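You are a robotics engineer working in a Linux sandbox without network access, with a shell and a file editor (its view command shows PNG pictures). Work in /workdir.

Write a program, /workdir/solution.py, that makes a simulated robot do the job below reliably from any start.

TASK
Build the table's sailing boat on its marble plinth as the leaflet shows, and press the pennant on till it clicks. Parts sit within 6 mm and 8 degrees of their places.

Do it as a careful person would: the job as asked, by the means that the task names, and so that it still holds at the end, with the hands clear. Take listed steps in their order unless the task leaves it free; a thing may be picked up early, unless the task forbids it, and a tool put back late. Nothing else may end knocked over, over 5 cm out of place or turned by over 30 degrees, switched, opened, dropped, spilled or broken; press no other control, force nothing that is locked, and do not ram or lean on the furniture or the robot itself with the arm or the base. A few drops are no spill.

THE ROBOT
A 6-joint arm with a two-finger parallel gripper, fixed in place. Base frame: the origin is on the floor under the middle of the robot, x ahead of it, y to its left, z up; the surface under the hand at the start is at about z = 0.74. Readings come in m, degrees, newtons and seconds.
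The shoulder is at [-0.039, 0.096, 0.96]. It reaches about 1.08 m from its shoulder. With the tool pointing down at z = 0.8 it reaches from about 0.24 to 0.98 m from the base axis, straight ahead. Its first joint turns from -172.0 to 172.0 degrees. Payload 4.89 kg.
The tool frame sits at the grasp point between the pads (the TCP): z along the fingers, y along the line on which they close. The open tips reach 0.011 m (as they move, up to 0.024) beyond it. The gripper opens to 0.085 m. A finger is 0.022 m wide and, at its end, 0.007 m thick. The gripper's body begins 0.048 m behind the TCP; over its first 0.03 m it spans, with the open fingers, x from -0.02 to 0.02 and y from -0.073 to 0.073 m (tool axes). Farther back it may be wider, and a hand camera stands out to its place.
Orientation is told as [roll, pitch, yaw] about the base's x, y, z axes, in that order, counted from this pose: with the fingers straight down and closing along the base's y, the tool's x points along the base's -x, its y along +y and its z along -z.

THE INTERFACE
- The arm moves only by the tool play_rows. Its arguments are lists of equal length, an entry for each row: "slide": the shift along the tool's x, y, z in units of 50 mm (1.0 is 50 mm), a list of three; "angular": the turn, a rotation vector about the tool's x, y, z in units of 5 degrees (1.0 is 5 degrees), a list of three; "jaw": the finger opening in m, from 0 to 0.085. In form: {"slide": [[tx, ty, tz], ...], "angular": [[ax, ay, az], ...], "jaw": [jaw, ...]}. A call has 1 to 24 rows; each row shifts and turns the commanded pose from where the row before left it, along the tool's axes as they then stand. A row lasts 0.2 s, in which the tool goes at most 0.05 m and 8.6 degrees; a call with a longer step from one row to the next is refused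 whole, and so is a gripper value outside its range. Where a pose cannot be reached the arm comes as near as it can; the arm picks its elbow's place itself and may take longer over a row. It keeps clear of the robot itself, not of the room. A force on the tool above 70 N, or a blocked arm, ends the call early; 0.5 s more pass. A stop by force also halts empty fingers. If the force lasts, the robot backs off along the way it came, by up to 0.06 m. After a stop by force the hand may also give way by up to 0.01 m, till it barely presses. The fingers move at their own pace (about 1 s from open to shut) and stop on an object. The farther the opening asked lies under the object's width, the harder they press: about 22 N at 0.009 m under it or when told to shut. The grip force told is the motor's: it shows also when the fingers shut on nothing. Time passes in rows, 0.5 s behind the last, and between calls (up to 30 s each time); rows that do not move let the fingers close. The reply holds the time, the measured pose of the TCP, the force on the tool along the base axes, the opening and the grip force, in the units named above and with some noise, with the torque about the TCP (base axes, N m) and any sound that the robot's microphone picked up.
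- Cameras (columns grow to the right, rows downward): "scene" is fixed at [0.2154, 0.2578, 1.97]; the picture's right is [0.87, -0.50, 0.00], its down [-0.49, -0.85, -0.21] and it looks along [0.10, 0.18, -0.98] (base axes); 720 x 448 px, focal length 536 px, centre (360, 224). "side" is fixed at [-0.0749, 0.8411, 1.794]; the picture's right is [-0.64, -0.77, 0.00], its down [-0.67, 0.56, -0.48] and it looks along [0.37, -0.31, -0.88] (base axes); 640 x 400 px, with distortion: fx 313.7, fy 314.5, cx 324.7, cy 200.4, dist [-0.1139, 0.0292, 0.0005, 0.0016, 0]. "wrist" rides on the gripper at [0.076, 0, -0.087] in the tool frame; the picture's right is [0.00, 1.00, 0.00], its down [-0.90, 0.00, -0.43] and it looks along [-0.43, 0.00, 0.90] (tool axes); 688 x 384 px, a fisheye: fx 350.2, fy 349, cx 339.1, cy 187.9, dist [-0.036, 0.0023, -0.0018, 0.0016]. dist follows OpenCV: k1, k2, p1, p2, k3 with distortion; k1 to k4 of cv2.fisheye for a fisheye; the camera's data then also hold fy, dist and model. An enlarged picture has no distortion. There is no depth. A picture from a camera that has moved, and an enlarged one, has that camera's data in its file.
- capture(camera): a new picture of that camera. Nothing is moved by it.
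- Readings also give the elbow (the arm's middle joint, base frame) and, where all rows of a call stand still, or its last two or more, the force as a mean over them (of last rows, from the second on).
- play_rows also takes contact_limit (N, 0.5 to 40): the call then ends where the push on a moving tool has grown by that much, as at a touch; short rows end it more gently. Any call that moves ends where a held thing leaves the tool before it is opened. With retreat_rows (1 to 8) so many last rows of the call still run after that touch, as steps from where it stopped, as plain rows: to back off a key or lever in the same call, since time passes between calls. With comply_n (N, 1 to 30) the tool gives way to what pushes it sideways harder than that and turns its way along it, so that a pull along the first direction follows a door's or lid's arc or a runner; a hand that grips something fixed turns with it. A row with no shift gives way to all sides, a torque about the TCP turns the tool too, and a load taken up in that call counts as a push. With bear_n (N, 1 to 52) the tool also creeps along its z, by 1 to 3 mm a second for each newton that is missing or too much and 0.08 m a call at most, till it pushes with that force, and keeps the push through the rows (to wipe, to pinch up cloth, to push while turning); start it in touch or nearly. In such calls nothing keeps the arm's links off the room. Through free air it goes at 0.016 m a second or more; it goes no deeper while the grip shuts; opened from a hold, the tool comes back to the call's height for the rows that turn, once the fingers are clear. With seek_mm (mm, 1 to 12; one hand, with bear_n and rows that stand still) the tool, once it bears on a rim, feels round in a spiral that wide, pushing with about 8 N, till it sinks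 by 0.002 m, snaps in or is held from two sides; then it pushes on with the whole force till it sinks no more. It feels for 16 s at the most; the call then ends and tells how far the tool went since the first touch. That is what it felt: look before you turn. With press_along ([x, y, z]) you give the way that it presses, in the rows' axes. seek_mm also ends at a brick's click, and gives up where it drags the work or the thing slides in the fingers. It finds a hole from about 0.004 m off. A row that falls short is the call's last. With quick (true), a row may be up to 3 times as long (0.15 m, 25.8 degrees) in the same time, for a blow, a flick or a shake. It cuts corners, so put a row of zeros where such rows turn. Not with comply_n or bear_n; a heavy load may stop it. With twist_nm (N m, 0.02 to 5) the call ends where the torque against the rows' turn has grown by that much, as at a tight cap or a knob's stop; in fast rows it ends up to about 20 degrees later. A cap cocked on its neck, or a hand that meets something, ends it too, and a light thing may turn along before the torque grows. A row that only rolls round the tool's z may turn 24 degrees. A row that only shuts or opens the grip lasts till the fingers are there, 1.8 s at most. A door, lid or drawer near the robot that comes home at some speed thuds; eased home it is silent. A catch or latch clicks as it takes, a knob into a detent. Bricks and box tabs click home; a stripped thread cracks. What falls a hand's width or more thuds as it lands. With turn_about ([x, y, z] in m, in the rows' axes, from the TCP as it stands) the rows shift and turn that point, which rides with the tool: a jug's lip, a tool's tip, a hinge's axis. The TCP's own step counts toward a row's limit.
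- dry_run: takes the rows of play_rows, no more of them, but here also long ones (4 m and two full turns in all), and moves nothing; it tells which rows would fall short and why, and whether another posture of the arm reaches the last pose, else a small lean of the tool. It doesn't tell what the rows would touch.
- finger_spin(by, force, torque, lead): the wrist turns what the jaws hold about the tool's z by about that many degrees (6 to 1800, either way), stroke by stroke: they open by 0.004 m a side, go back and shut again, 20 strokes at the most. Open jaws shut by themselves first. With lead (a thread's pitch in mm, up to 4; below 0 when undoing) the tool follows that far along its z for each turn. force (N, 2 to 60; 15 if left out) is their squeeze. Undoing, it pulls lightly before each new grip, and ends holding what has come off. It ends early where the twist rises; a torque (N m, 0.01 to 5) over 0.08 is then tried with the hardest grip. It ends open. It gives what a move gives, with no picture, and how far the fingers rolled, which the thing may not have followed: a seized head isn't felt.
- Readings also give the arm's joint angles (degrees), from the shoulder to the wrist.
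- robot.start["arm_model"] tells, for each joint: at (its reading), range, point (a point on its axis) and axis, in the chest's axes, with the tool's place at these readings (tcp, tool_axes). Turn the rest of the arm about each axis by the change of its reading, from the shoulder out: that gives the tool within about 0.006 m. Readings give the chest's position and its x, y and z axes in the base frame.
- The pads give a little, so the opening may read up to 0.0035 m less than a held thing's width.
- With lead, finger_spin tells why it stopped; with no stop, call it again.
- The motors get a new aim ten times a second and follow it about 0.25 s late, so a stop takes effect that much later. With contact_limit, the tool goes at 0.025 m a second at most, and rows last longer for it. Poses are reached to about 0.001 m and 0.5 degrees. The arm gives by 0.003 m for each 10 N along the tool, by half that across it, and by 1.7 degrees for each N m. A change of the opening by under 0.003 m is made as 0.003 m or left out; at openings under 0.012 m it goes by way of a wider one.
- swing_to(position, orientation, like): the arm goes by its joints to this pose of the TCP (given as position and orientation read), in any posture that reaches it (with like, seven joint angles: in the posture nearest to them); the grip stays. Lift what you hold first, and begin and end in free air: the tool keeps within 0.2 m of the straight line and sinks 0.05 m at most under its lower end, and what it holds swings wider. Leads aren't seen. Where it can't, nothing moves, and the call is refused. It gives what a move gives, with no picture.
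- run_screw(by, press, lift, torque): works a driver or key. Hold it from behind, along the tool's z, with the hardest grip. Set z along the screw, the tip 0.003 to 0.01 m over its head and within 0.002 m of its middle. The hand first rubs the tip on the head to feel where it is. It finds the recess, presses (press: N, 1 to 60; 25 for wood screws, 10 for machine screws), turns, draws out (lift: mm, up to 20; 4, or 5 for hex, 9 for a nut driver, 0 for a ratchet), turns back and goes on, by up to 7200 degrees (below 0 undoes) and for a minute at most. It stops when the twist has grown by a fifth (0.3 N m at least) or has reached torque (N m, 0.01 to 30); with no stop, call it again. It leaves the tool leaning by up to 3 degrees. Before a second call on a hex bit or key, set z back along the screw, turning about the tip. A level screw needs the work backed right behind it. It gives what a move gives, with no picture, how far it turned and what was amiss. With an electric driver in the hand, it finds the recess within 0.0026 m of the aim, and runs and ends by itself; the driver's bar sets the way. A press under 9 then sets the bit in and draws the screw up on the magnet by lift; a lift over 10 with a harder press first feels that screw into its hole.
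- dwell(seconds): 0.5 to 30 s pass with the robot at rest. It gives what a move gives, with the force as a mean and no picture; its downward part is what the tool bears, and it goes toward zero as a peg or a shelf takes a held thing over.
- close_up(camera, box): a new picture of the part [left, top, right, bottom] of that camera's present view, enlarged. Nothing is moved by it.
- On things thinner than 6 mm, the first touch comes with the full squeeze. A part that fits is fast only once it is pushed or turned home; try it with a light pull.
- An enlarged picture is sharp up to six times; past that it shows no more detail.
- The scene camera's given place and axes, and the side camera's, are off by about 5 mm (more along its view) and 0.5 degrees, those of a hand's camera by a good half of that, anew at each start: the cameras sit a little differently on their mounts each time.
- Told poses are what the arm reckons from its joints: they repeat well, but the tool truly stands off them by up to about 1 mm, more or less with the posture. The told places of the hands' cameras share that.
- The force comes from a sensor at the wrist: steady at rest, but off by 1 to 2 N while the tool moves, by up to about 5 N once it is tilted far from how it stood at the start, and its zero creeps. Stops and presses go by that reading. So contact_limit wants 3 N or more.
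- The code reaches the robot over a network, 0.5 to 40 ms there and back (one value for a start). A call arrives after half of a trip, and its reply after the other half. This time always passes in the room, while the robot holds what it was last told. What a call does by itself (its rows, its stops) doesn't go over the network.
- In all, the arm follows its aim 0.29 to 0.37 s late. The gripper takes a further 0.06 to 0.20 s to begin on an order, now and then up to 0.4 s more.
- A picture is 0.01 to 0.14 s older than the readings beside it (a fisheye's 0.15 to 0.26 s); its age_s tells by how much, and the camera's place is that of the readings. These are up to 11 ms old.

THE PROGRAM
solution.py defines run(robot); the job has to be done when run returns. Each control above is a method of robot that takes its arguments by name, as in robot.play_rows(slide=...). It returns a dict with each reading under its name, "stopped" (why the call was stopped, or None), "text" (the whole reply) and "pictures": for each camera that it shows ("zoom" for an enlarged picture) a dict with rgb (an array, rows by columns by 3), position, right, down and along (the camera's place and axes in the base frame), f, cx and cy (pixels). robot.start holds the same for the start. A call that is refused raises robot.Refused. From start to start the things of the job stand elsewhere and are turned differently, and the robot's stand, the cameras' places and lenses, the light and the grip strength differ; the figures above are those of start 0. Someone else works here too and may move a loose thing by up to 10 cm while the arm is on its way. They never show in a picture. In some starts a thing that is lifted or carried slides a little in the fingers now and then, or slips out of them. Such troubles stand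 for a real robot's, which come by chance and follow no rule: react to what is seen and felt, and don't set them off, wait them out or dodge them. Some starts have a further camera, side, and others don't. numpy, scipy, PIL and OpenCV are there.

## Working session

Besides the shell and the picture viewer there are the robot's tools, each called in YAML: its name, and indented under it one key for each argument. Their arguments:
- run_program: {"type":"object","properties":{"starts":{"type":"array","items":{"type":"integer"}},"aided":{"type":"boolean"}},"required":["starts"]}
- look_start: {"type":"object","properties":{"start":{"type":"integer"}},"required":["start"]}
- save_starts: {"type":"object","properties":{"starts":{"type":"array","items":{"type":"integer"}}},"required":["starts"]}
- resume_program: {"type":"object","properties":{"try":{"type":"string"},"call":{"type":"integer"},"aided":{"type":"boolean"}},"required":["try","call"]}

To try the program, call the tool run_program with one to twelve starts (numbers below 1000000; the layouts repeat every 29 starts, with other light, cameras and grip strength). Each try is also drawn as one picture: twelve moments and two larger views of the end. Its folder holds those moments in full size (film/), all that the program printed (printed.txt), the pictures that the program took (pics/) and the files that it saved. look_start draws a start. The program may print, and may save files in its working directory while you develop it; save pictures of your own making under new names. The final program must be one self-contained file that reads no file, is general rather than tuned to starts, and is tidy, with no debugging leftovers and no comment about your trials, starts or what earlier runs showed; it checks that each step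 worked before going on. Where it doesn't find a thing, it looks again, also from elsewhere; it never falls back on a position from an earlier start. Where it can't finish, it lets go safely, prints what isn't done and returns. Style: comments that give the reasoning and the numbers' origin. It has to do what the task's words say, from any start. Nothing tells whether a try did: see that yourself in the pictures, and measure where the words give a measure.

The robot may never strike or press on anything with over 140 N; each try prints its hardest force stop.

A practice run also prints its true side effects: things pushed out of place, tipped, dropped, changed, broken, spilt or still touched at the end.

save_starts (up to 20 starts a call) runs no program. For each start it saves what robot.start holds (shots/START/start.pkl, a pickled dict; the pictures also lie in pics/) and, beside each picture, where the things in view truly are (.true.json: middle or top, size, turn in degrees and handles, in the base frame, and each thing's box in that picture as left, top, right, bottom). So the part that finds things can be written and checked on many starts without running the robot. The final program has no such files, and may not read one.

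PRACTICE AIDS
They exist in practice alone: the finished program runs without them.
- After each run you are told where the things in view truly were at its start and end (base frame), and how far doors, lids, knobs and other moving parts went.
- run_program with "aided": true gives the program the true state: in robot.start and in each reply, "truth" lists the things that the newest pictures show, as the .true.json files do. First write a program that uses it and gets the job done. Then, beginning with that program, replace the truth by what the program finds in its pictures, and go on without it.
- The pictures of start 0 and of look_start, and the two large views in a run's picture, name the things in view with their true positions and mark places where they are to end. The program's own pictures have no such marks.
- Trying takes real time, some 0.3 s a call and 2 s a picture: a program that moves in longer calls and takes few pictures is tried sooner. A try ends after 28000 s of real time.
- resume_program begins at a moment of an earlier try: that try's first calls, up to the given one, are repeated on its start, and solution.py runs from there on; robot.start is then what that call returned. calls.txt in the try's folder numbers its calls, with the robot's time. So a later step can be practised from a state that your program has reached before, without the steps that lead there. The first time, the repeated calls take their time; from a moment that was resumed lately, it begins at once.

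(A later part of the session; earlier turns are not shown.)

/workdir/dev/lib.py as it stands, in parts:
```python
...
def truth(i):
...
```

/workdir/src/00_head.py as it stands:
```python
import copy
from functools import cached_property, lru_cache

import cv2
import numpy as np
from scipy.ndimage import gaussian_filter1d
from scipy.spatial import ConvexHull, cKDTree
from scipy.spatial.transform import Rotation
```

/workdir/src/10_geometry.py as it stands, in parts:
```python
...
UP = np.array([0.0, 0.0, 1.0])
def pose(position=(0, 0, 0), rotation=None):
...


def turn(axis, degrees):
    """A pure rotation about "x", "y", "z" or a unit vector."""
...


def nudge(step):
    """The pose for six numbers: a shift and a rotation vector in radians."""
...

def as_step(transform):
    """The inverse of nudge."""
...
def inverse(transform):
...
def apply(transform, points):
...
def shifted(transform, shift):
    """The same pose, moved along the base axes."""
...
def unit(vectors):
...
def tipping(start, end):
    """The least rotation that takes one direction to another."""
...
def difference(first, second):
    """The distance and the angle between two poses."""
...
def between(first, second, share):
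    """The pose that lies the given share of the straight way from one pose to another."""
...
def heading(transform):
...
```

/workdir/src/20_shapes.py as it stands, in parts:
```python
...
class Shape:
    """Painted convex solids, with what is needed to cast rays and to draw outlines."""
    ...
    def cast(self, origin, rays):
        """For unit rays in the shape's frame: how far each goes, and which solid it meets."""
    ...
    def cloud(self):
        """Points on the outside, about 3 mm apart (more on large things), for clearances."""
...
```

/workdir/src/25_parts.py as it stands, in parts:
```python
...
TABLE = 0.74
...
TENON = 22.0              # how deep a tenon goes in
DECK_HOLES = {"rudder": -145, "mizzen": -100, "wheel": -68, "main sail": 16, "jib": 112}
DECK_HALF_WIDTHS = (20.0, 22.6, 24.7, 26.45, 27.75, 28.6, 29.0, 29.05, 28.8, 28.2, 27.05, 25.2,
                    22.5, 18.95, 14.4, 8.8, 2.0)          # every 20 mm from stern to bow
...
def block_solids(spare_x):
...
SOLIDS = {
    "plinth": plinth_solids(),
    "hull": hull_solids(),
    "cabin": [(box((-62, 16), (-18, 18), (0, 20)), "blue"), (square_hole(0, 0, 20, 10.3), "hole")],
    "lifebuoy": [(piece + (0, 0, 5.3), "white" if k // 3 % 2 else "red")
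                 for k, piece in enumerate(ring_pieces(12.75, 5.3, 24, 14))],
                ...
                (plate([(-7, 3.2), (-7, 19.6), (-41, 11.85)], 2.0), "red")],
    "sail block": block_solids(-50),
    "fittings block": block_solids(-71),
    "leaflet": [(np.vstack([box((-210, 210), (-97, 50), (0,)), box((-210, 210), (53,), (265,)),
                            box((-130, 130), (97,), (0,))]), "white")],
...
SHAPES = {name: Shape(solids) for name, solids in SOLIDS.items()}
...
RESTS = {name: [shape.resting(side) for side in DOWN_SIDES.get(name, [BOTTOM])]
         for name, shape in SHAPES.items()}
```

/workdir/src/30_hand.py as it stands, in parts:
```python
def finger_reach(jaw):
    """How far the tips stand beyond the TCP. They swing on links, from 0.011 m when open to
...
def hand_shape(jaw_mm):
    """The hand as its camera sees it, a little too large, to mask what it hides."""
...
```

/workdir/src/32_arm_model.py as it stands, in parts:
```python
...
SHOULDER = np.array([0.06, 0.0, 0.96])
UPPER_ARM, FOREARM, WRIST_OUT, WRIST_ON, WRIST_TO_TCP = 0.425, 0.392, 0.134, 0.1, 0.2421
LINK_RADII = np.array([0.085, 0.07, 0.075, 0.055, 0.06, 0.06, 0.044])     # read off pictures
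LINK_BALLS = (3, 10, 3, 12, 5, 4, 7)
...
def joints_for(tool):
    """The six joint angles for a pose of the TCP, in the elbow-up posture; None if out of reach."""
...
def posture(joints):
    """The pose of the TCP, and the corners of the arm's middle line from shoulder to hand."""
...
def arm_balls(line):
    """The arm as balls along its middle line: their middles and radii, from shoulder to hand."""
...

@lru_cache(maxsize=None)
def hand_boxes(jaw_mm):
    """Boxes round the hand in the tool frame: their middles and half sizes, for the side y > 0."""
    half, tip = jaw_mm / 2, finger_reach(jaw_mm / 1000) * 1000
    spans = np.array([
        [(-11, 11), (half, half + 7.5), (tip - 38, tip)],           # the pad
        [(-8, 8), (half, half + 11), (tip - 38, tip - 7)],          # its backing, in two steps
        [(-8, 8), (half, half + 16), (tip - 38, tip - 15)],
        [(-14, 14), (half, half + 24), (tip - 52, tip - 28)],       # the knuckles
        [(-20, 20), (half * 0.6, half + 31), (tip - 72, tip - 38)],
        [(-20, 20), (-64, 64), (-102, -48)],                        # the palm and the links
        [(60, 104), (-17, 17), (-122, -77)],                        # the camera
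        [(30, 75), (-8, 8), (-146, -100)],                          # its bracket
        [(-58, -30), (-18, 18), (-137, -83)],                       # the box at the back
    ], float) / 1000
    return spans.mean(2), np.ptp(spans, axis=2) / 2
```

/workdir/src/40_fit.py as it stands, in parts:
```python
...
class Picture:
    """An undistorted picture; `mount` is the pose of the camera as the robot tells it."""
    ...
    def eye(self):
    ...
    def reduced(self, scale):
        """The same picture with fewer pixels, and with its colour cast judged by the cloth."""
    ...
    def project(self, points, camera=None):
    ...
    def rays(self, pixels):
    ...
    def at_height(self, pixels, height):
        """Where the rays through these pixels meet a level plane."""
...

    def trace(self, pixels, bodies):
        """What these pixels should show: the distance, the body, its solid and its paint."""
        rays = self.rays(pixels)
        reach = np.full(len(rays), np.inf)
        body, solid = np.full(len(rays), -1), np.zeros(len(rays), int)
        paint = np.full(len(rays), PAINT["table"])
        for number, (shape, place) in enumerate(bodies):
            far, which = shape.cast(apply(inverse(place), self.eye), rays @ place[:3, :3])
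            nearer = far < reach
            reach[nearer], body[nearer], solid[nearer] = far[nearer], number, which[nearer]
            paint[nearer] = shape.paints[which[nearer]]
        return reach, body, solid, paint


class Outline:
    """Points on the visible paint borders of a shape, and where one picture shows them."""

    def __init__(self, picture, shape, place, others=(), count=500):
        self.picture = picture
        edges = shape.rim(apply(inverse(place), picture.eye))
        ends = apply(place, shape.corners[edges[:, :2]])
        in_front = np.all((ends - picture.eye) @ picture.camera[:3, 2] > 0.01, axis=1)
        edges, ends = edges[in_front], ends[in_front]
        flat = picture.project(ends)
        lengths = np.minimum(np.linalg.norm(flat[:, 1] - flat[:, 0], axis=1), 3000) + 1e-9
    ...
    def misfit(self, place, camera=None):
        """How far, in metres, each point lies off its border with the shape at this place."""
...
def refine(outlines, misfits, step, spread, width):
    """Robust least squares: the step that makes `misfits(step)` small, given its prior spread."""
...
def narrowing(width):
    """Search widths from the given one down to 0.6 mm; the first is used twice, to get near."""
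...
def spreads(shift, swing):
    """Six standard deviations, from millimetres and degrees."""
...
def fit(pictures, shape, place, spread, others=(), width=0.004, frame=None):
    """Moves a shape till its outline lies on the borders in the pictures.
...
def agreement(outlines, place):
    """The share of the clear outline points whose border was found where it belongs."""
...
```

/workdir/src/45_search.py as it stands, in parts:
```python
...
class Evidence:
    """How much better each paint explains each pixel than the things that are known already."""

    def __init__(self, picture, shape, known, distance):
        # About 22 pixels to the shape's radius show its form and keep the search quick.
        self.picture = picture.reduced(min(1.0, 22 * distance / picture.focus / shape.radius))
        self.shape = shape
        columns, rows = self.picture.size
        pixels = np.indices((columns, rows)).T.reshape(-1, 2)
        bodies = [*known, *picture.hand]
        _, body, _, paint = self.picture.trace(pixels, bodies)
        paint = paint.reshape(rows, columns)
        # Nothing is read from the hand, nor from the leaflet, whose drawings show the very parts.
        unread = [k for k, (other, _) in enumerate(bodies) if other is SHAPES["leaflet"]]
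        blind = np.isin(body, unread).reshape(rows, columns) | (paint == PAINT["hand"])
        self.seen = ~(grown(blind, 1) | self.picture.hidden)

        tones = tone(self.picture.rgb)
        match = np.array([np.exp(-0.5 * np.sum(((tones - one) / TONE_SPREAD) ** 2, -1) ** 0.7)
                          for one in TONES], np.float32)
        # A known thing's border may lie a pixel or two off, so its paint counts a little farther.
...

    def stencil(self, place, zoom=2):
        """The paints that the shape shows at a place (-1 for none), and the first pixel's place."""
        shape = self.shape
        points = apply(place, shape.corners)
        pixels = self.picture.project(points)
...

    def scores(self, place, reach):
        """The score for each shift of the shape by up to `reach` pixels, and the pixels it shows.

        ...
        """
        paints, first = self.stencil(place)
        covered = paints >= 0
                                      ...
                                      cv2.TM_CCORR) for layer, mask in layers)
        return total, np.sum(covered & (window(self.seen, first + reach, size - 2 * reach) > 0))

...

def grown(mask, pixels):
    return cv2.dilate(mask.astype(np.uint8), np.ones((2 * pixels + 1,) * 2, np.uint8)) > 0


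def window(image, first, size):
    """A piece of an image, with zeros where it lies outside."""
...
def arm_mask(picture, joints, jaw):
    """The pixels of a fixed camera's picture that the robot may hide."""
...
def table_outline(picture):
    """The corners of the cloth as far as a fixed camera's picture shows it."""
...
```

View /workdir/v/a.png

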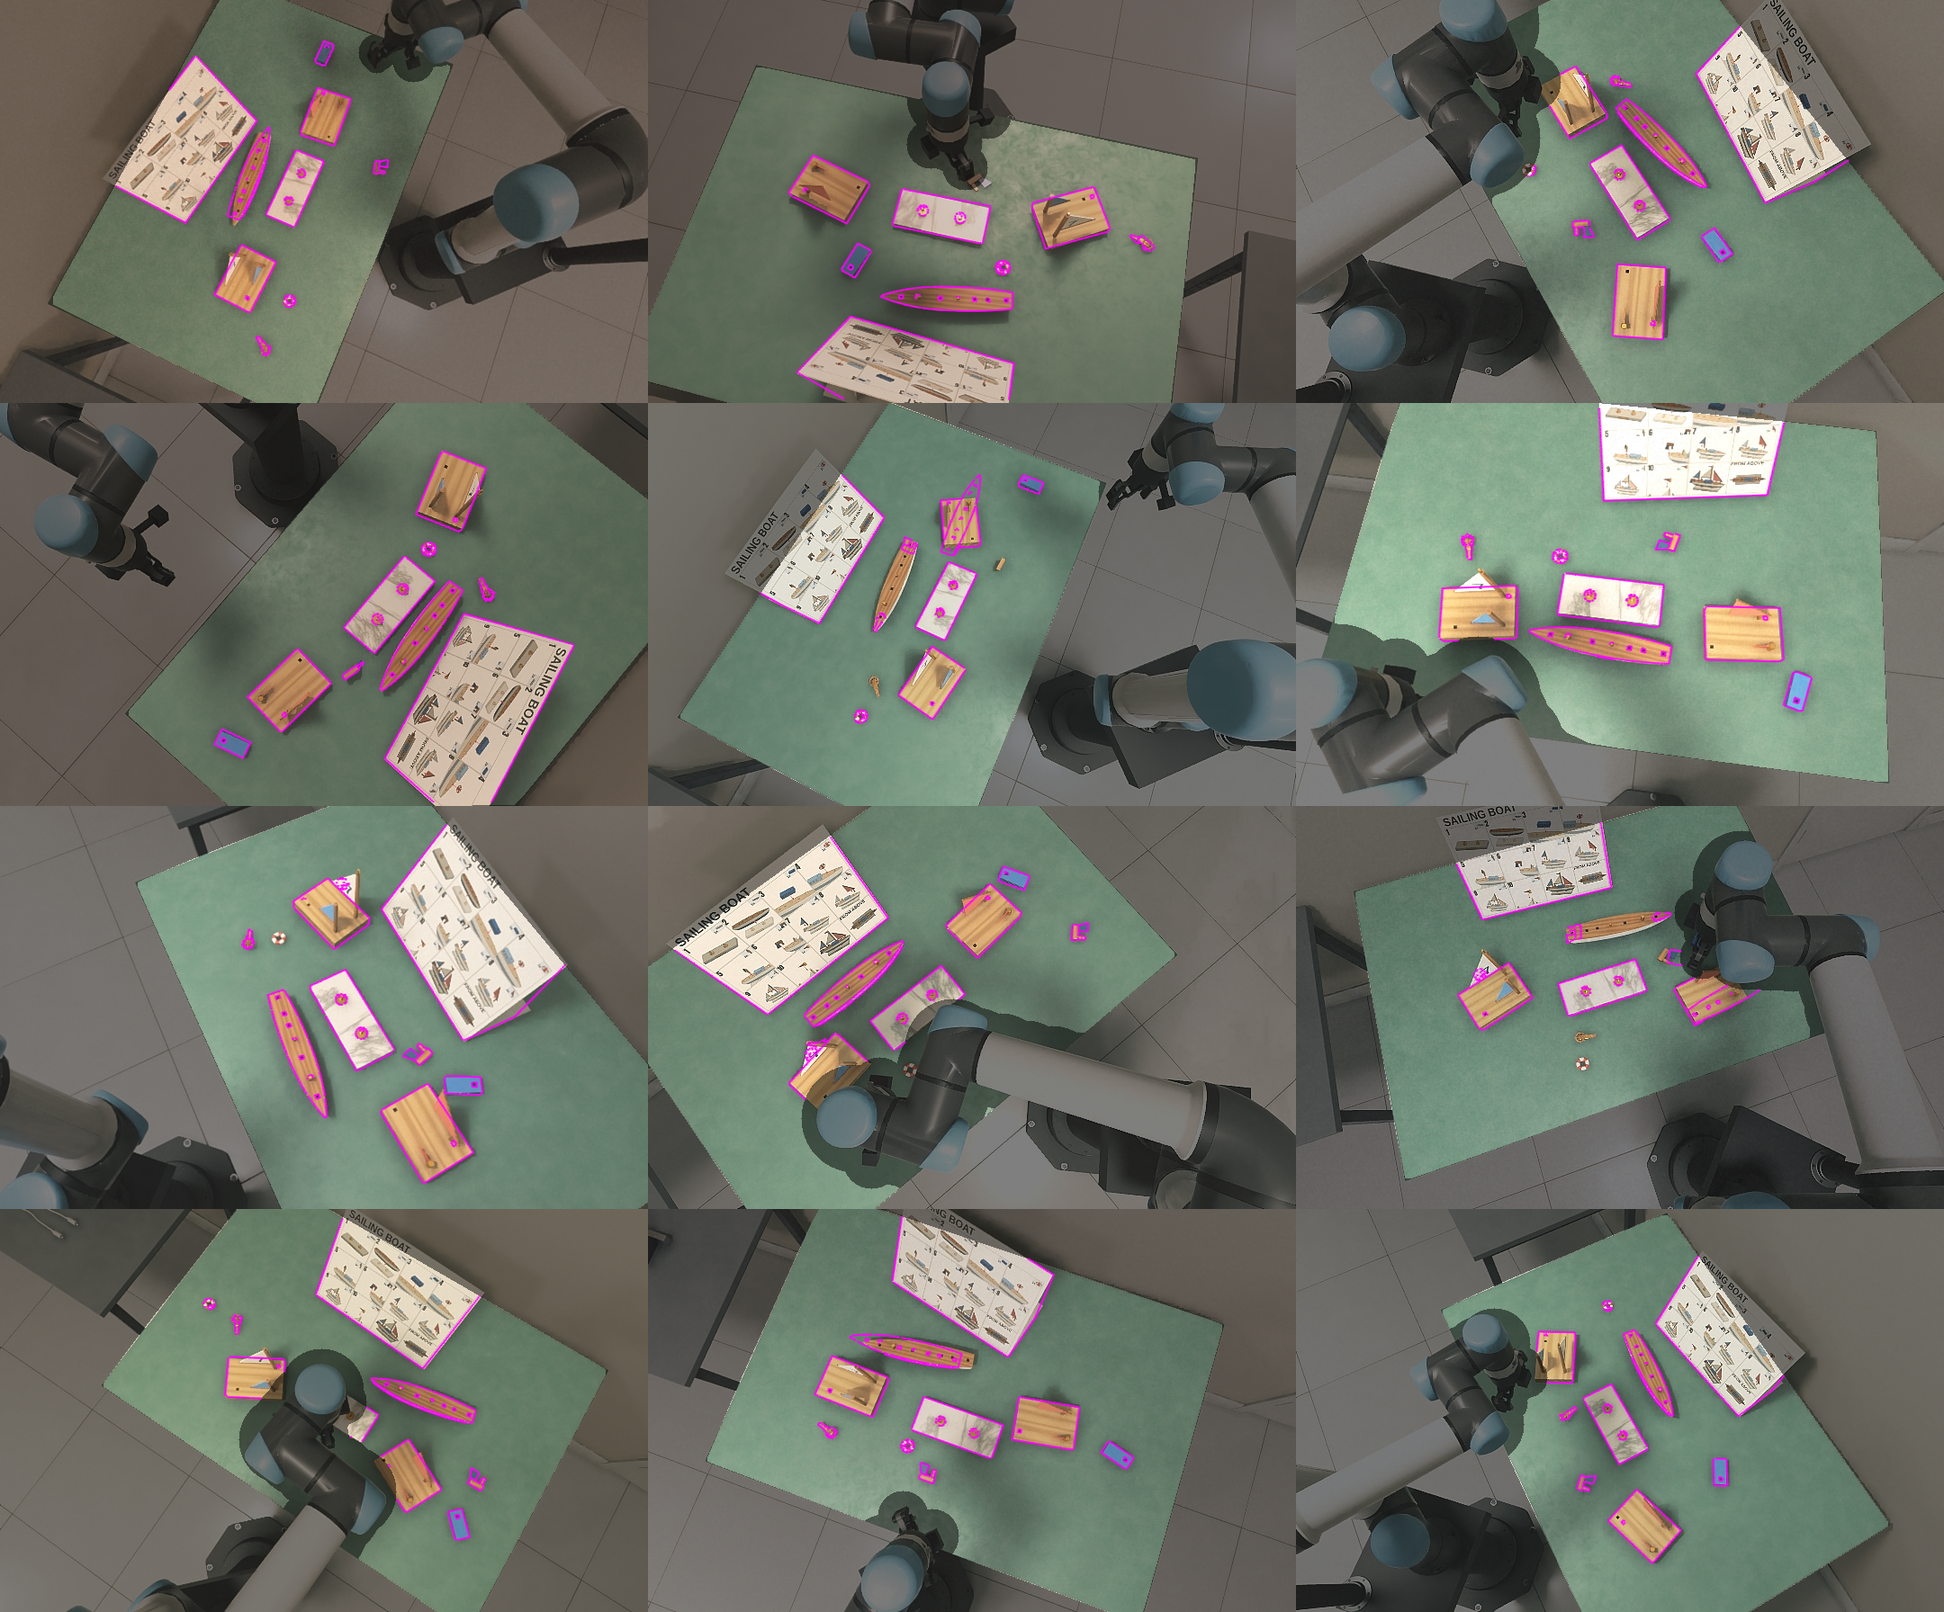

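```bash
cd /workdir
python - <<'E'
s=open('/workdir/src/32_arm_model.py').read()
s=s.replace("[(-20, 20), (half * 0.6, half + 31), (tip - 72, tip - 38)],","[(-20, 20), (min(half, half / 2 + 6), half + 31), (tip - 72, tip - 38)],")
open('/workdir/src/32_arm_model.py','w').write(s)

s=open('/workdir/src/40_fit.py').read()
old=s[s.index("    def trace(self, pixels, bodies):"):s.index("class Outline:")]
s=s.replace(old,'''    def trace(self, pixels, bodies):
        return trace(self.eye, self.rays(pixels), bodies)


def trace(eye, rays, bodies):
    """What rays meet among (shape, place) pairs: the distance, the body, its solid, its paint."""
    reach = np.full(len(rays), np.inf)
    body, solid = np.full(len(rays), -1), np.zeros(len(rays), int)
    paint = np.full(len(rays), PAINT["table"])
    for number, (shape, place) in enumerate(bodies):
        far, which = shape.cast(apply(inverse(place), eye), rays @ place[:3, :3])
        nearer = far < reach
        reach[nearer], body[nearer], solid[nearer] = far[nearer], number, which[nearer]
        paint[nearer] = shape.paints[which[nearer]]
    return reach, body, solid, paint


def in_sight(eye, points, bodies):
    """The share of the points that none of the bodies hides."""
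    reach = trace(eye, unit(points - eye), bodies)[0]
    return float(np.mean(reach > np.linalg.norm(points - eye, axis=1) - 0.002))


''')
s+='''def calibrate(pictures, bodies, camera_spread, body_spread=None):
    """Finds how a camera truly sits on its mount, from its pictures of well-known shapes.

    With `body_spread`, the first body's place is refined too. Returns the camera's correction,
    that place, and the share of the outlines that the pictures bear out.
    """
    shape, start = bodies[0]
    frame = pose(apply(start, shape.middle))
    # Each picture may be off by a little of its own, as the arm's told poses are.
    spread = np.r_[camera_spread, spreads(1e-6, 1e-6) if body_spread is None else body_spread,
                   np.tile(spreads(0.3, 0.04), len(pictures))]
    step = np.zeros(len(spread))

    def unpack(trial):
        correction, move, *own = map(nudge, trial.reshape(-1, 6))
        places = [frame @ move @ inverse(frame) @ start] + [place for _, place in bodies[1:]]
        return places, [picture.mount @ correction @ one for picture, one in zip(pictures, own)]

    def misfits(trial):
        places, cameras = unpack(trial)
        return np.concatenate([outline.misfit(places[body], cameras[view])
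                               for outline, (view, body) in zip(outlines, pairs)])

    pairs = list(np.ndindex(len(pictures), len(bodies)))
    for reach in narrowing(0.016):
        places, cameras = unpack(step)
        moved = [(body[0], place) for body, place in zip(bodies, places)]
        for picture, camera in zip(pictures, cameras):
            picture.camera = camera
        outlines = [Outline(pictures[view], *moved[body],
                            [*moved[:body], *moved[body + 1:], *pictures[view].hand]).search(reach)
                    for view, body in pairs]
        step = refine(outlines, misfits, step, spread, reach)
    quality = np.mean([agreement([outline], places[body]) for outline, (_, body) in zip(outlines, pairs)])
    return nudge(step[:6]), unpack(step)[0][0], quality


'''
open('/workdir/src/40_fit.py','w').write(s)

s=open('/workdir/src/45_search.py').read()
old=s[s.index("    def __init__(self, picture, shape, known"):s.index("        columns, rows = self.picture.size")]
s=s.replace(old,'''    def __init__(self, picture, known, radius, distance):
        # About 22 pixels to a thing's radius show its form and keep the search quick.
        self.picture = picture.reduced(min(1.0, 22 * distance / picture.focus / radius))
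''')
s=s.replace('''    def stencil(self, place, zoom=2):''','''    def stencil(self, shape, place, zoom=2):''').replace("        shape = self.shape\n","")
s=s.replace("def scores(self, place, reach)","def scores(self, shape, place, reach)").replace("self.stencil(place)","self.stencil(shape, place)")
old=s[s.index("        return total, np.sum(covered &"):s.index("def grown(")]
s=s.replace(old,'''        return total, window(self.seen, first + reach, size - 2 * reach)[covered]

    def presence(self, shape, place, reach=1):
        """The mean score of the shape's visible pixels, and the share of them that is visible.

        The score is 0.3 to 0.7 where the thing is, and negative over bare cloth.
        """
        total, seen = self.scores(shape, place, reach)
        return float(total.max() / (seen.sum() + 5)), float(seen.mean())

    def spots(self, shape, count):
        """The pixels round which most of the shape's paints are found."""
        found = np.maximum(self.gain[np.unique(shape.paints)].max(0), 0)
        radius = shape.radius * self.picture.focus / (self.picture.eye[2] - TABLE)
        found = cv2.GaussianBlur(found, (0, 0), radius / 3)
        peaks = []
        for _ in range(count):
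            pixel = cv2.minMaxLoc(found)[3]
            peaks.append(pixel)
            cv2.circle(found, pixel, int(radius) + 1, 0, -1)
        return np.array(peaks)

    def search(self, shape, rests, spot, reach, step):
        """Tries the shape near a spot on its support, lying in each way and at each heading.

        Returns (score, place) pairs.
        """
        picture, found = self.picture, []
        reach = int(reach * picture.focus / np.linalg.norm(spot - picture.eye)) + 2
        for rest in rests:
            for yaw in range(0, 360, step):
                place = pose(spot) @ turn("z", yaw) @ rest
                _, score, _, shift = cv2.minMaxLoc(self.scores(shape, place, reach)[0])
                middle = apply(place, shape.middle)
                moved = picture.at_height([picture.project(middle) + shift - reach], middle[2])[0]
                found.append((score, shifted(place, moved - middle)))
        return found


def leading(found, shape, count, apart=25):
    """The best-scoring places, leaving out those that differ little from a better one."""
    kept = []
    for _, place in sorted(found, key=lambda pair: -pair[0]):
        centred = place @ pose(shape.middle)
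        gaps = [difference(centred, other @ pose(shape.middle)) for other in kept]
        if all(shift > shape.radius / 2 or swing > apart for shift, swing in gaps):
            kept.append(place)
            if len(kept) == count:
                break
    return kept


''')
open('/workdir/src/45_search.py','w').write(s)
E
cat > src/50_room.py <<'E'
# --------------------------------------------------------------------------- keeping clear

FAR = 0.04        # gaps wider than this need not be known


def hand_gap(points, jaw):
    """How near points, given in the tool frame, come to the hand."""
    middles, halves = hand_boxes(round(jaw * 1000))
    x, y, z = points.T
    points = points[(z < 0.024 + FAR) & (z > -0.15 - FAR) & (np.abs(x - 0.023) < 0.081 + FAR)
                    & (np.abs(y) < 0.074 + FAR)]
    if len(points) == 0:
        return FAR
    points[:, 1] = np.abs(points[:, 1])
    outside = np.maximum(np.abs(points[:, None] - middles.astype(np.float32))
                         - halves.astype(np.float32), 0)
    gaps = np.sqrt(np.einsum("pbk,pbk->pb", outside, outside).min(0))
    return float((gaps - BOX_DOUBT).min())


def box_heights(tools, jaw):
    """The height of the lowest corner of each of the hand's boxes, for one or many tool poses."""
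    middles, halves = hand_boxes(round(jaw * 1000))
    up = tools[..., 2, :3].copy()
    up[..., 1] = -np.abs(up[..., 1])
    return tools[..., 2, 3:] + up @ middles.T - np.abs(up) @ halves.T - BOX_DOUBT


class Room:
    """The free space above a floor and round some bodies, for an arm with a given hand."""

    def __init__(self, bodies, floor=TABLE):
        clouds = [apply(place, shape.cloud) for shape, place in bodies]
        points = np.vstack([np.zeros((1, 3)), *[cloud[cloud[:, 2] > floor + 0.001] for cloud in clouds]])
        self.points, self.floor = points.astype(np.float32), floor
        self.tree = cKDTree(points, balanced_tree=False, compact_nodes=False)

    def gap(self, joints, jaw, load=None, floor=True):
        """The least gap left by the arm, the hand, and a load given as points in the tool frame."""
        tool, line = posture(joints)
        balls, radii = arm_balls(line)
        frame = tool.astype(np.float32)
        gaps = [FAR, hand_gap((self.points - frame[:3, 3]) @ frame[:3, :3], jaw)]
        away = np.minimum(self.tree.query(balls, distance_upper_bound=0.11)[0], balls[:, 2] - TABLE)
        gaps.append((away - radii).min())
        # The camera stands out far enough to meet the forearm.
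        lens = apply(tool, CAMERA[:3, 3])
        gaps.append(np.linalg.norm(balls[:sum(LINK_BALLS[:5])] - lens, axis=1).min() - 0.08)
        if floor:
            gaps.append(box_heights(tool, jaw).min() - self.floor)
        if load is not None:
            points = apply(tool, load)
            gaps += [self.tree.query(points, distance_upper_bound=FAR)[0].min() - 0.001,
                     points[:, 2].min() - self.floor]
        return min(gaps)

    def path(self, start, goal, jaw, load=None):
        """Tool poses, a row apart, that lead from one posture to another; None if there is no way.

        The way is straight in the joints, or goes by postures above its two ends. Near an end it
        may be as tight as the end itself is.
        """
        ends = [(posture(joints)[0], self.gap(joints, jaw, load)) for joints in (start, goal)]
        lever = 0.12 if load is None else max(0.12, np.linalg.norm(load, axis=1).max())

        def apart(first, second):
            shift, swing = difference(first, second)
            return shift + np.radians(swing) * lever

        def leg(first, second, margin):
            rows, share, tool = [], 0.0, posture(first)[0]
            while share < 1:
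                here = first + (second - first) * share
                gap = self.gap(here, jaw, load)
                if gap < min(margin, *[own - 0.001 + 0.08 * apart(tool, end) for end, own in ends]):
                    return None
                # Rows are shorter where it is tight, and within the limits of 0.05 m and 8.6 degrees.
                probe = posture(here + (second - first) * 0.01)[0]
                shift, swing = difference(tool, probe)
                pace = max(shift / 0.043, swing / 7.5, apart(tool, probe) / (2.2 * max(gap, 0.002) ** 1.15))
                share = min(1.0, share + 0.01 / max(pace, 1e-6))
                tool = posture(first + (second - first) * share)[0]
                rows.append(tool)
            return rows

        ways = sorted(product(lifted(start), lifted(goal)),
                      key=lambda pair: travel(start, pair[0]) + travel(*pair) + travel(pair[1], goal))
        for margin in (0.025, 0.012, 0.005):
            legs = {}
            for way in ways:
                rows = []
                for first, second in ((start, way[0]), (way[1], goal), way):
                    key = first.tobytes() + second.tobytes()
                    if key not in legs:
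                        legs[key] = [] if first is second else leg(first, second, margin)
                    if legs[key] is None:
                        break
                    rows.append(legs[key] + legs[key][-1:])       # a rest keeps the corner sharp
                else:
                    return (rows[0] + rows[2] + rows[1])[:-1]
        return None


def travel(first, second):
    """Roughly how many metres the hand goes from one posture to another."""
    return float(np.linalg.norm(np.radians(second - first) * (0.6, 0.6, 0.45, 0.25, 0.25, 0.12)))


def lifted(joints):
    """A posture, and others above it or behind its tool, drawn in where they are out of reach."""
    tool = posture(joints)[0]
    upright = pose(tool[:3, 3]) @ tipping(tool[:3, 2], -UP) @ pose(rotation=tool[:3, :3])
    inward = unit((SHOULDER - tool[:3, 3]) * (1, 1, 0))
    wanted = [shifted(tool, height * UP) for height in (0.04, 0.09, 0.16, 0.25)]
    wanted += [tool @ pose((0, 0, -0.08)), shifted(tool, 0.1 * inward + 0.04 * UP)]
    wanted += [shifted(upright, height * UP) for height in (0.15, 0.3)]
    found = [joints]
    for one in wanted:
        options = (joints_for(shifted(one, inward * way)) for way in np.arange(0, 0.4, 0.03))
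        found += islice((option for option in options if option is not None), 1)
    return found


E
cat > src/55_arm.py <<'E'
# --------------------------------------------------------------------------- driving the arm

OPEN = 0.085


class Trouble(Exception):
    """A step did not work out; whoever catches this looks again and tries anew."""


class Arm:
    """Turns poses into rows. Rows add up on the commanded pose, so `aim` keeps track of that."""

    def __init__(self, robot):
        self.robot = robot
        self.reply = robot.start
        self.aim = self.tool
        self.jaw = min(self.width, OPEN)
        self.still = True

    @property
    def tool(self):
        """The measured pose of the TCP."""
        rotation = Rotation.from_euler("xyz", self.reply["orientation"], degrees=True).as_matrix()
        return pose(self.reply["position"], rotation * (-1, 1, -1))

    @property
    def joints(self):
        return np.delete(self.reply["joint angles"], 2)       # the third reading is no joint

    @property
    def width(self):
        return max(0.0, self.reply["grip_width"])

    def play(self, poses, **options):
        """Goes through the poses, a row each. Returns why it stopped early, or None."""
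        for begin in range(0, len(poses), 24):
            chunk = [self.aim, *poses[begin:begin + 24]]
            steps = np.array([as_step(inverse(a) @ b) for a, b in zip(chunk, chunk[1:])])
            self.reply = self.robot.play_rows(slide=(steps[:, :3] / 0.05).tolist(),
                                              angular=(np.degrees(steps[:, 3:]) / 5).tolist(),
                                              jaw=[float(self.jaw)] * len(steps), **options)
            self.aim, self.still = chunk[-1], False
            stopped = self.reply["stopped"]
            if stopped:
                # A touch leaves the commanded turn as it was; other stops take over the measured one.
                touch = "on the row's line" in stopped and not np.any(np.abs(steps[:, 3:]) > 1e-4)
                self.aim = pose(self.tool[:3, 3], (self.aim if touch else self.tool)[:3, :3])
                return stopped
        return None

    def straight(self, target, row=0.02, **options):
        """Goes straight to a commanded pose, in rows of at most the given length."""
        shift, swing = difference(self.aim, target)
        count = int(max(shift / row, swing / min(7.0, row * 500))) + 1
        return self.play([between(self.aim, target, (k + 1) / count) for k in range(count)], **options)

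    def slide(self, shift, row=0.02, **options):
        return self.straight(shifted(self.aim, shift), row, **options)

    def reach(self, target, row=0.01):
        """Brings the measured pose to the target; the joints' play leaves it up to 0.5 mm off."""
        self.straight(target, row)
        for _ in range(3):
            error = as_step(inverse(self.tool) @ target)
            if np.linalg.norm(error[:3]) < 0.0003 and np.degrees(np.linalg.norm(error[3:])) < 0.5:
                break
            self.straight(self.aim @ nudge(0.8 * error), row)

    def grip(self, opening):
        self.jaw = float(np.clip(opening, 0, OPEN))
        self.play([self.aim])

    def rest(self):
        """Lets the arm come to rest, since a picture is up to 0.26 s older than its readings."""
        if not self.still:
            self.reply, self.still = self.robot.dwell(seconds=0.5), True


E
cat > src/60_world.py <<'E'
# --------------------------------------------------------------------------- what stands where

class Berth:
    """A place for a part: on a peg or in a hole of a carrier, or on the table if there is none.

    `entry` is how far the part has to rise to come free.
    """

    def __init__(self, carrier, offset, entry=0.0):
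        self.carrier, self.offset, self.entry = carrier, offset, entry


def seat(carrier, x, y, z, entry, yaw=0):
    return Berth(carrier, pose(np.array([x, y, z]) / 1000) @ turn("z", yaw), entry / 1000)


# The leaflet's steps, in its order. The lifebuoy looks the same after each quarter turn.
STEPS = {
    "hull": [seat("plinth", 11, 0, 76, 16)],
    "cabin": [seat("hull", DECK_HOLES["main sail"], 0, 0, 12)],
    "lifebuoy": [seat("hull", 70, 0, 0, 16, yaw) for yaw in (0, 90, 180, 270)],
    **{name: [seat("hull", DECK_HOLES[name], 0, 0, TENON)]
       for name in ("wheel", "rudder", "mizzen", "jib")},
    "main sail": [seat("hull", DECK_HOLES["main sail"], 0, 0, TENON + 20)],     # through the cabin
    "pennant": [seat("main sail", 0, 0, 165, 13)],
}
# How the kit is handed over in its two blocks, and the hole in each that is left empty.
STOWED = {
    "mizzen": seat("sail block", 60, -35, 30, TENON), "main sail": seat("sail block", 60, 35, 30, TENON),
    "jib": seat("fittings block", 40, 35, 30, TENON), "pennant": seat("fittings block", 60, -35, 30, 10),
}
SPARE_HOLES = [seat(block, x, -35, 30, TENON, yaw) for block, x in SPARE_X.items()
               for yaw in (0, 90, 180, 270)]
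WITH_TENON = ("wheel", "rudder", "mizzen", "jib", "main sail")


class World:
    """The places of the things, and which of them rides on which."""

    def __init__(self):
        self.places, self.berths = {}, {}
        self.cloth = None         # the table's outline

    def set(self, name, place, berth=None):
        self.places[name], self.berths[name] = place, berth

    def forget(self, name):
        self.places.pop(name, None)
        self.berths.pop(name, None)

    def family(self, name):
        """A thing and all that rides on it."""
        riders = [other for other, berth in self.berths.items() if berth and berth.carrier == name]
        return [name] + [member for rider in riders for member in self.family(rider)]

    def move(self, name, place):
        change = place @ inverse(self.places[name])
        for member in self.family(name):
            self.places[member] = change @ self.places[member]

    def bodies(self, without=()):
        return [(SHAPES[name], place) for name, place in self.places.items() if name not in without]

    def place_of(self, berth):
        return berth.offset if berth.carrier is None else self.places[berth.carrier] @ berth.offset

    def assembly(self, name):
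        """One shape for a thing with its riders, in the thing's frame."""
        members = self.family(name)
        if len(members) == 1:
            return SHAPES[name]
        back = inverse(self.places[name])
        return joined({member: back @ self.places[member] for member in members})

    def free_spot(self, name):
        """A spot on the table, in easy reach and near the part, with room for the hand round it."""
        tree = Room(self.bodies([name])).tree
        near = self.places.get(name, self.places["plinth"])[:3, 3]
        spots = [SHOULDER * (1, 1, 0) + (out * np.cos(angle), out * np.sin(angle), TABLE)
                 for out in np.arange(0.4, 0.75, 0.04) for angle in np.radians(range(-150, 150, 4))]
        need = SHAPES[name].radius + 0.1

        def merit(spot):
            inside = cv2.pointPolygonTest(self.cloth, tuple(spot[:2].tolist()), True) + 0.05
            return min(tree.query(spot + 0.03 * UP)[0], inside, need) - 0.03 * np.linalg.norm(spot - near)

        return max(spots, key=merit)


def joined(offsets):
    """One shape from several of the kit's, each at its offset."""
    return Shape([(apply(offset, points / 1000) * 1000, paint)
                  for name, offset in offsets.items() for points, paint in SOLIDS[name]])


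E
cat > src/65_holds.py <<'E'
# --------------------------------------------------------------------------- choosing holds

def round_pinches(z, width, yaws, cost=0.0):
    return [((0, 0, z), 90 + yaw, width, cost + abs(yaw) / 150) for yaw in yaws]


# Where a part can be pinched: the middle between the pads (mm), the heading of the line on which
# they close, the width there (mm), and a cost that puts the firmest pinches first. Pinches that
# close along x on a sail or the pennant serve to stand it up again if it has fallen.
MAST_YAWS = (0, -15, 15, -35, 35)
PINCHES = {
    "hull": [((x, 0, -7), 90, 58, abs(x + 12) / 40) for x in (-12, -35, 10)],
    "cabin": [((x, 0, 12), 90, 36, abs(x + 23) / 60) for x in (-23, -45, 0)] + [((-23, 0, 12), 0, 78, 1)],
    "lifebuoy": [((0, 0, 5.3), yaw, 36, 0) for yaw in range(0, 180, 15)],
    "wheel": [((-8, 0, 23.5), 90, 34, 0.3), ((-1.9, 0, 21), 0, 15.8, 0)],
    "rudder": [((-13, 0, 7.3), 0, 42, 0.1)] + [((x, 0, 7.3), 90, 12, 0) for x in (-13, 0)],
    "mizzen": round_pinches(102, 11, MAST_YAWS) + round_pinches(85, 11, MAST_YAWS, 0.1)
    + [((0, 0, 26), 0, 11, 1), ((0, 0, 13), 0, 8, 1)],
    "jib": [((0, 0, 22), 90, 8, 0), ((-22, 0, 75), 90, 4.2, 1), ((0, 0, 13), 0, 8, 1)],
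    "main sail": round_pinches(157, 11, MAST_YAWS) + round_pinches(135, 11, MAST_YAWS, 0.1)
    + [((0, 0, 25), 0, 8, 1)],
    "pennant": round_pinches(11, 15, MAST_YAWS) + [((-16.7, 0, 11.5), 0, 48.5, 1)],
}
APPROACH = 0.05       # the hand comes in along its own axis over this distance
EXTRA_LEG = 2.0       # the cost of setting a part down and taking it anew


@lru_cache(maxsize=None)
def all_holds(name):
    """Every pinch at every lean and depth: tool poses in the part's frame, widths and costs."""
    tools, widths, costs = [], [], []
    for middle, yaw, width, cost in PINCHES[name]:
        for flip, lean in product((0, 180), range(0, 360, 10)):
            frame = pose(np.array(middle) / 1000) @ turn("z", yaw - 90 + flip) @ turn("y", lean)
            for aside, depth in product((0, -4, 4, -7, 7), (2, 4, 7, 11, 15)):
                tools.append(frame @ pose((aside / 1000, 0, depth / 1000 - finger_reach(width / 1000))))
                widths.append(width / 1000)
                costs.append(cost + 1.5 / depth + 1.5 / (11 - abs(aside)))      # far from the pad's edges
    return np.array(tools), np.array(widths), np.array(costs)


def openings(width):
    """The usual opening round a part, and a narrow one. Under 0.012 m the jaws make a detour."""
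    return [min(OPEN, max(width + 2 * side, 0.014)) for side in (0.006, 0.003)]


@lru_cache(maxsize=None)
def fits_in_hand(name, index):
    """Whether nothing but the pads meets the part, in the hold and on the way into it."""
    tools, widths, _ = all_holds(name)
    points = apply(inverse(tools[index]), SHAPES[name].cloud)
    return (hand_gap(points, widths[index] + 0.003) > 0.0009
            and all(hand_gap(points + (0, 0, back), openings(widths[index])[1]) > 0.002
                    for back in (0.015, 0.03)))


def tenon_in_sight(name, hold, width):
    """The share of the tenon's tip that the hand's camera sees in a hold."""
    tip = box((-4, 4), (-4, 4), (1.5 - TENON,)) / 1000
    bodies = [(SHAPES[name], np.eye(4)), (hand_shape(round(width * 1000)), hold)]
    return in_sight(apply(hold, CAMERA[:3, 3]), tip, bodies)


class Planner:
    """Finds the hold, and if need be the stops on the way, that bring a part to its seat."""

    def __init__(self, world, name):
        self.world, self.name = world, name
        self.tools, self.widths, self.costs = all_holds(name)
        self.rooms, self.rough_costs, self.visits = {}, {}, {}

    def floor(self, berth):
        """The height of what the part stands on: the hand has to stay above it."""
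        place = self.world.place_of(berth)
        if self.name in WITH_TENON and berth.entry:
            return place[2, 3]
        return apply(place, SHAPES[self.name].corners)[:, 2].min()

    def room(self, berth):
        floor = round(self.floor(berth), 3)
        if floor not in self.rooms:
            self.rooms[floor] = Room(self.world.bodies([self.name]), floor)
        return self.rooms[floor]

    def rough(self, berth):
        """For all holds at a berth: a cost for the lean; infinite if the hand meets the floor."""
        if berth not in self.rough_costs:
            tools = self.world.place_of(berth) @ self.tools
            lean = np.degrees(np.arccos(np.clip(-tools[:, 2, 2], -1, 1)))
            cost = np.where(lean < 63, 0.5 * (lean / 45) ** 2, np.inf)
            for width in np.unique(self.widths):
                same = self.widths == width
                height = box_heights(tools[same], width).min(1) - self.floor(berth)
                cost[same] += np.where(height > 0.0014, (0.0008 / np.maximum(height, 1e-4)) ** 2, np.inf)
            self.rough_costs[berth] = cost
        return self.rough_costs[berth]

    def visit(self, berth, hold, width):
        """The least gap as the hand comes to a berth and leaves it, and the opening to use there."""
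        tool = self.world.place_of(berth) @ hold
        backed = [joints_for(tool @ pose((0, 0, -back))) for back in (0, 0.015, 0.03, APPROACH)]
        raised = [joints_for(shifted(tool, share * (berth.entry + 0.02) * UP)) for share in (0.5, 1)]
        if any(joints is None for joints in backed + raised) or np.ptp([j[5] for j in backed + raised]) > 90:
            return -1.0, None
        room = self.room(berth)
        carried = min(room.gap(joints, width, floor=False) for joints in raised)
        if carried < 0.001:
            return carried, None
        wide, narrow = openings(width)
        gap = min(carried, *[room.gap(joints, wide, floor=False) for joints in backed])
        if gap < 0.004:
            other = min(carried, *[room.gap(joints, narrow, floor=False) for joints in backed])
            if other > gap + 0.001:
                return other, narrow
        return gap, wide

    def tightness(self, berth, index):
        """A cost for the gaps that a hold leaves at a berth."""
        if (berth, index) not in self.visits:
            gap, _ = self.visit(berth, self.tools[index], self.widths[index])
            self.visits[berth, index] = 0.5 * (0.005 / gap) ** 2 if gap > 0.0018 else np.inf
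        return self.visits[berth, index]

    def leg(self, source, target, bound=np.inf):
        """The cheapest hold that serves at both berths, as (cost, index), if it beats the bound."""
        rough = self.costs + self.rough(source) + self.rough(target)
        best = bound, None
        for index in np.argsort(rough):
            cost = rough[index]
            if cost >= best[0] - 0.1:         # a gain this small is not worth looking for
                break
            if not fits_in_hand(self.name, index):
                continue
            if self.name in WITH_TENON and target.entry:
                cost += 3 * max(0, 0.5 - tenon_in_sight(self.name, self.tools[index], self.widths[index]))
            for berth in (target, source):
                if cost < best[0]:
                    cost += self.tightness(berth, index)
            if cost < best[0]:
                best = cost, index
        return best

    def takes_part(self, berth):
        """Whether the part itself has room at a berth."""
        room = self.room(berth)
        points = apply(self.world.place_of(berth), SHAPES[self.name].cloud)
        carrier = self.world.places[berth.carrier]
        local = apply(inverse(carrier), points[np.abs(apply(inverse(carrier @ berth.offset), points)[:, 0]) > 0.006])
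        inside = np.all((local > SHAPES[berth.carrier].low - 0.002) & (local < SHAPES[berth.carrier].high + (0.002, 0.002, -0.002)), axis=1)
        return not inside.any() and room.tree.query(points)[0].min() > 0.004

    def holes(self):
        """The holes and pegs in the blocks where the part can be set down for a while."""
        own = [STOWED[self.name]] if self.name in STOWED else []
        spare = SPARE_HOLES if self.name in WITH_TENON else []
        return [berth for berth in own + spare if self.takes_part(berth)]

    def table_berths(self):
        """The ways in which the part can be laid down on a free spot."""
        spot = pose(self.world.free_spot(self.name))
        return [Berth(None, spot @ turn("z", yaw) @ rest)
                for rest in RESTS[self.name] for yaw in range(0, 360, 45)]

    def route(self, source):
        """The first leg of the best way from a berth to the part's seat: (hold's index, berth)."""
        best = np.inf, None, None
        reached = {goal: 0.0 for goal in STEPS[self.name]}      # berths, and the cost from each on
        stops = None
        for _ in range(4):
            for berth, onward in sorted(reached.items(), key=lambda item: item[1]):
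                cost, index = self.leg(source, berth, best[0] - onward)
                if index is not None:
                    best = cost + onward, index, berth
            if best[0] < min(reached.values()) + EXTRA_LEG + 1.5:
                break
            stops = self.holes() + self.table_berths() if stops is None else stops
            further = {}
            for stop in stops:
                extra = EXTRA_LEG + (0 if stop.carrier else 1)      # a hole holds a part more surely
                least = best[0] - extra - 0.5
                for berth, onward in reached.items():
                    cost, index = self.leg(stop, berth, least - onward)
                    if index is not None:
                        least = cost + onward
                        further[stop] = least + extra
            reached, stops = further, [stop for stop in stops if stop not in further]
            if not reached:
                break
        if best[1] is None:
            raise Trouble(f"no hold brings the {self.name} to its place")
        return best[1:]


E
python - <<'E'
s=open('/workdir/src/32_arm_model.py').read()
s=s.replace('''@lru_cache(maxsize=None)
def hand_boxes''','''BOX_DOUBT = np.array([0, 0, 0, 1, 2, 2, 3, 3, 3]) / 1000      # only the fingers' ends are known exactly


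@lru_cache(maxsize=None)
def hand_boxes''')
s=s.replace('''LINK_RADII =''','''# The hand's camera in the tool frame, as the task gives it; the columns are right, down, along.
CAMERA = pose((0.076, 0, -0.087)) @ turn("y", -25.5) @ turn("z", 90)
LINK_RADII =''')
open('/workdir/src/32_arm_model.py','w').write(s)
s=open('/workdir/src/25_parts.py').read()
s=s.replace('''    "sail block": block_solids(-50),
    "fittings block": block_solids(-71),
''','''    **{block: block_solids(x) for block, x in SPARE_X.items()},
''').replace('DECK_HALF_WIDTHS = ','SPARE_X = {"sail block": -50, "fittings block": -71}      # each block has one empty hole\nDECK_HALF_WIDTHS = ',1)
open('/workdir/src/25_parts.py','w').write(s)
s=open('/workdir/src/00_head.py').read()
s=s.replace("lru_cache\n","lru_cache\nfrom itertools import islice, product\n")
open('/workdir/src/00_head.py','w').write(s)
E
cat > dev/t5.py <<'E'
# builds approximate worlds of the saved starts
from lib import *
print(CAMERA)
W={}
for i in range(20):
    s=start(i); th=truth(i); p=Picture(s['pictures']['scene']); p.hidden=arm_mask(p,np.delete(s['joint angles'],2),.085)
    tb=table_outline(p); m=np.zeros(p.hidden.shape,np.uint8); cv2.fillConvexPoly(m,tb,1); p.hidden|=m==0
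    known=[]; F=[]
    for name in ('leaflet','plinth','sail block','fittings block','hull','cabin','lifebuoy','rudder','wheel'):
        sh=SHAPES[name]; ev=Evidence(p,known,sh.radius,p.eye[2]-TABLE); res=[]
        for px in ev.spots(sh,4):
            spot=ev.picture.at_height([px],TABLE+.01 if name!='leaflet' else .85)[0]; spot[2]=TABLE
            res+=ev.search(sh,RESTS[name][:3 if name=='rudder' else 1],spot,sh.radius*.6,6 if sh.radius>.1 else 15)
        c=leading(res,sh,3)
        if sh.radius>.1:
            c=[fit([p],sh,x,spreads((10,10,.1),(.01,.01,5)),known,.016) for x in c]; pl=max(c,key=lambda a:a[1]+ev.presence(sh,a[0])[0])[0]
        else: pl=c[0]
        known.append((sh,pl)); F.append((name,pl,ev.presence(sh,pl)))
    F={n:(pl,pr) for n,pl,pr in F}
    off=np.r_[np.array(th['hull']['centre'][:2])-apply(F['hull'][0],SHAPES['hull'].middle)[:2],0]
    w=World(); w.cloth=(p.at_height(tb,TABLE)+off)[:,:2].astype(np.float32)
    for n,(pl,pr) in F.items(): w.set(n,shifted(pl,off))
    # blocks from the sails' truth
    for blk,part in (('sail block','main sail'),('fittings block','pennant')):
        if part not in th: part={'main sail':'mizzen','pennant':'jib'}[part]
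        t=th[part]; pl=pose(t['centre'])@turn('z',t['yaw'])@pose(-SHAPES[part].middle); b=pl@inverse(STOWED[part].offset); b[2,3]=TABLE; w.set(blk,b)
    for n,b in STOWED.items(): w.set(n,w.place_of(b)@turn('y',0 if n=='pennant' else -2),b)
    pl=w.places['plinth']
    if pl[:2,1]@pl[:2,3]<0: w.set('plinth',pl@turn('z',180))
    bad=[]
    for n in ('hull','cabin','lifebuoy','rudder','wheel'):
        if n in th and np.linalg.norm(apply(w.places[n],SHAPES[n].middle)[:2]-th[n]['centre'][:2])>.015:
            bad.append(n); w.set(n,pose([*th[n]['centre'][:2],TABLE])@turn('z',th[n]['yaw'])@RESTS[n][0])
    print(i,bad,[n for n in ('hull','cabin','lifebuoy','rudder','wheel') if n not in th],{n[:4]:round(pr[0],2) for n,(pl,pr) in F.items()},flush=True)
    W[i]=(w.places,w.cloth)
pickle.dump(W,open('/workdir/dev/worlds.pkl','wb'))
E
cd dev && python t5.py
```

```text
[[ 0.    -0.903 -0.431  0.076]
 [ 1.     0.     0.     0.   ]
 [ 0.    -0.431  0.903 -0.087]
 [ 0.     0.     0.     1.   ]]
0 [] [] {'leaf': 0.7, 'plin': 0.6, 'sail': 0.7, 'fitt': 0.74, 'hull': 0.62, 'cabi': 0.62, 'life': 0.51, 'rudd': 0.51, 'whee': 0.46}
1 ['lifebuoy', 'wheel'] [] {'leaf': 0.71, 'plin': 0.68, 'sail': 0.7, 'fitt': 0.68, 'hull': 0.6, 'cabi': 0.68, 'life': 0.09, 'rudd': 0.54, 'whee': 0.15}
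2 [] [] {'leaf': 0.71, 'plin': 0.68, 'sail': 0.7, 'fitt': 0.65, 'hull': 0.62, 'cabi': 0.34, 'life': 0.39, 'rudd': 0.33, 'whee': 0.45}
3 ['lifebuoy', 'wheel'] [] {'leaf': 0.7, 'plin': 0.65, 'sail': 0.73, 'fitt': -0.17, 'hull': 0.24, 'cabi': 0.62, 'life': -0.03, 'rudd': 0.55, 'whee': 0.09}
4 [] [] {'leaf': 0.68, 'plin': 0.64, 'sail': 0.66, 'fitt': 0.7, 'hull': 0.69, 'cabi': 0.62, 'life': 0.31, 'rudd': 0.52, 'whee': 0.24}
5 ['lifebuoy'] [] {'leaf': 0.71, 'plin': 0.69, 'sail': 0.7, 'fitt': 0.67, 'hull': 0.61, 'cabi': 0.69, 'life': 0.05, 'rudd': 0.56, 'whee': 0.49}
6 ['lifebuoy'] [] {'leaf': 0.69, 'plin': 0.67, 'sail': 0.73, 'fitt': 0.59, 'hull': 0.6, 'cabi': 0.74, 'life': 0.12, 'rudd': 0.58, 'whee': 0.54}
7 [] [] {'leaf': 0.69, 'plin': 0.68, 'sail': 0.68, 'fitt': 0.67, 'hull': 0.59, 'cabi': 0.42, 'life': 0.43, 'rudd': 0.61, 'whee': 0.44}
8 ['rudder', 'wheel'] [] {'leaf': 0.6, 'plin': 0.49, 'sail': 0.65, 'fitt': 0.49, 'hull': 0.57, 'cabi': 0.56, 'life': 0.4, 'rudd': 0.11, 'whee': 0.05}
9 [] [] {'leaf': 0.7, 'plin': 0.69, 'sail': 0.68, 'fitt': 0.71, 'hull': 0.61, 'cabi': 0.66, 'life': 0.49, 'rudd': 0.59, 'whee': 0.48}
10 [] [] {'leaf': 0.68, 'plin': 0.61, 'sail': 0.72, 'fitt': 0.61, 'hull': 0.58, 'cabi': 0.64, 'life': 0.44, 'rudd': 0.5, 'whee': 0.35}
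11 [] [] {'leaf': 0.65, 'plin': 0.69, 'sail': 0.74, 'fitt': 0.68, 'hull': 0.65, 'cabi': 0.67, 'life': 0.44, 'rudd': 0.46, 'whee': 0.47}
12 ['rudder', 'wheel'] [] {'leaf': 0.73, 'plin': 0.69, 'sail': 0.7, 'fitt': 0.68, 'hull': 0.59, 'cabi': 0.52, 'life': 0.5, 'rudd': 0.29, 'whee': 0.13}
13 ['lifebuoy'] [] {'leaf': 0.59, 'plin': 0.63, 'sail': 0.73, 'fitt': 0.67, 'hull': 0.71, 'cabi': 0.66, 'life': 0.04, 'rudd': 0.61, 'whee': 0.48}
14 ['lifebuoy'] [] {'leaf': 0.68, 'plin': 0.69, 'sail': 0.71, 'fitt': 0.64, 'hull': 0.74, 'cabi': 0.62, 'life': 0.14, 'rudd': 0.59, 'whee': 0.53}
15 ['lifebuoy', 'wheel'] [] {'leaf': 0.69, 'plin': 0.54, 'sail': 0.66, 'fitt': 0.68, 'hull': 0.66, 'cabi': 0.58, 'life': 0.07, 'rudd': 0.55, 'whee': 0.12}
16 ['cabin', 'lifebuoy'] [] {'leaf': 0.71, 'plin': 0.68, 'sail': 0.72, 'fitt': 0.68, 'hull': 0.58, 'cabi': -0.41, 'life': 0.1, 'rudd': 0.43, 'whee': 0.43}
17 ['lifebuoy'] [] {'leaf': 0.72, 'plin': 0.61, 'sail': 0.69, 'fitt': 0.68, 'hull': 0.64, 'cabi': 0.68, 'life': 0.09, 'rudd': 0.56, 'whee': 0.4}
18 [] [] {'leaf': 0.72, 'plin': 0.68, 'sail': 0.71, 'fitt': 0.71, 'hull': 0.61, 'cabi': 0.67, 'life': 0.42, 'rudd': 0.49, 'whee': 0.45}
19 [] [] {'leaf': 0.69, 'plin': 0.59, 'sail': 0.76, 'fitt': 0.71, 'hull': 0.62, 'cabi': 0.66, 'life': 0.47, 'rudd': 0.54, 'whee': 0.36}
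```

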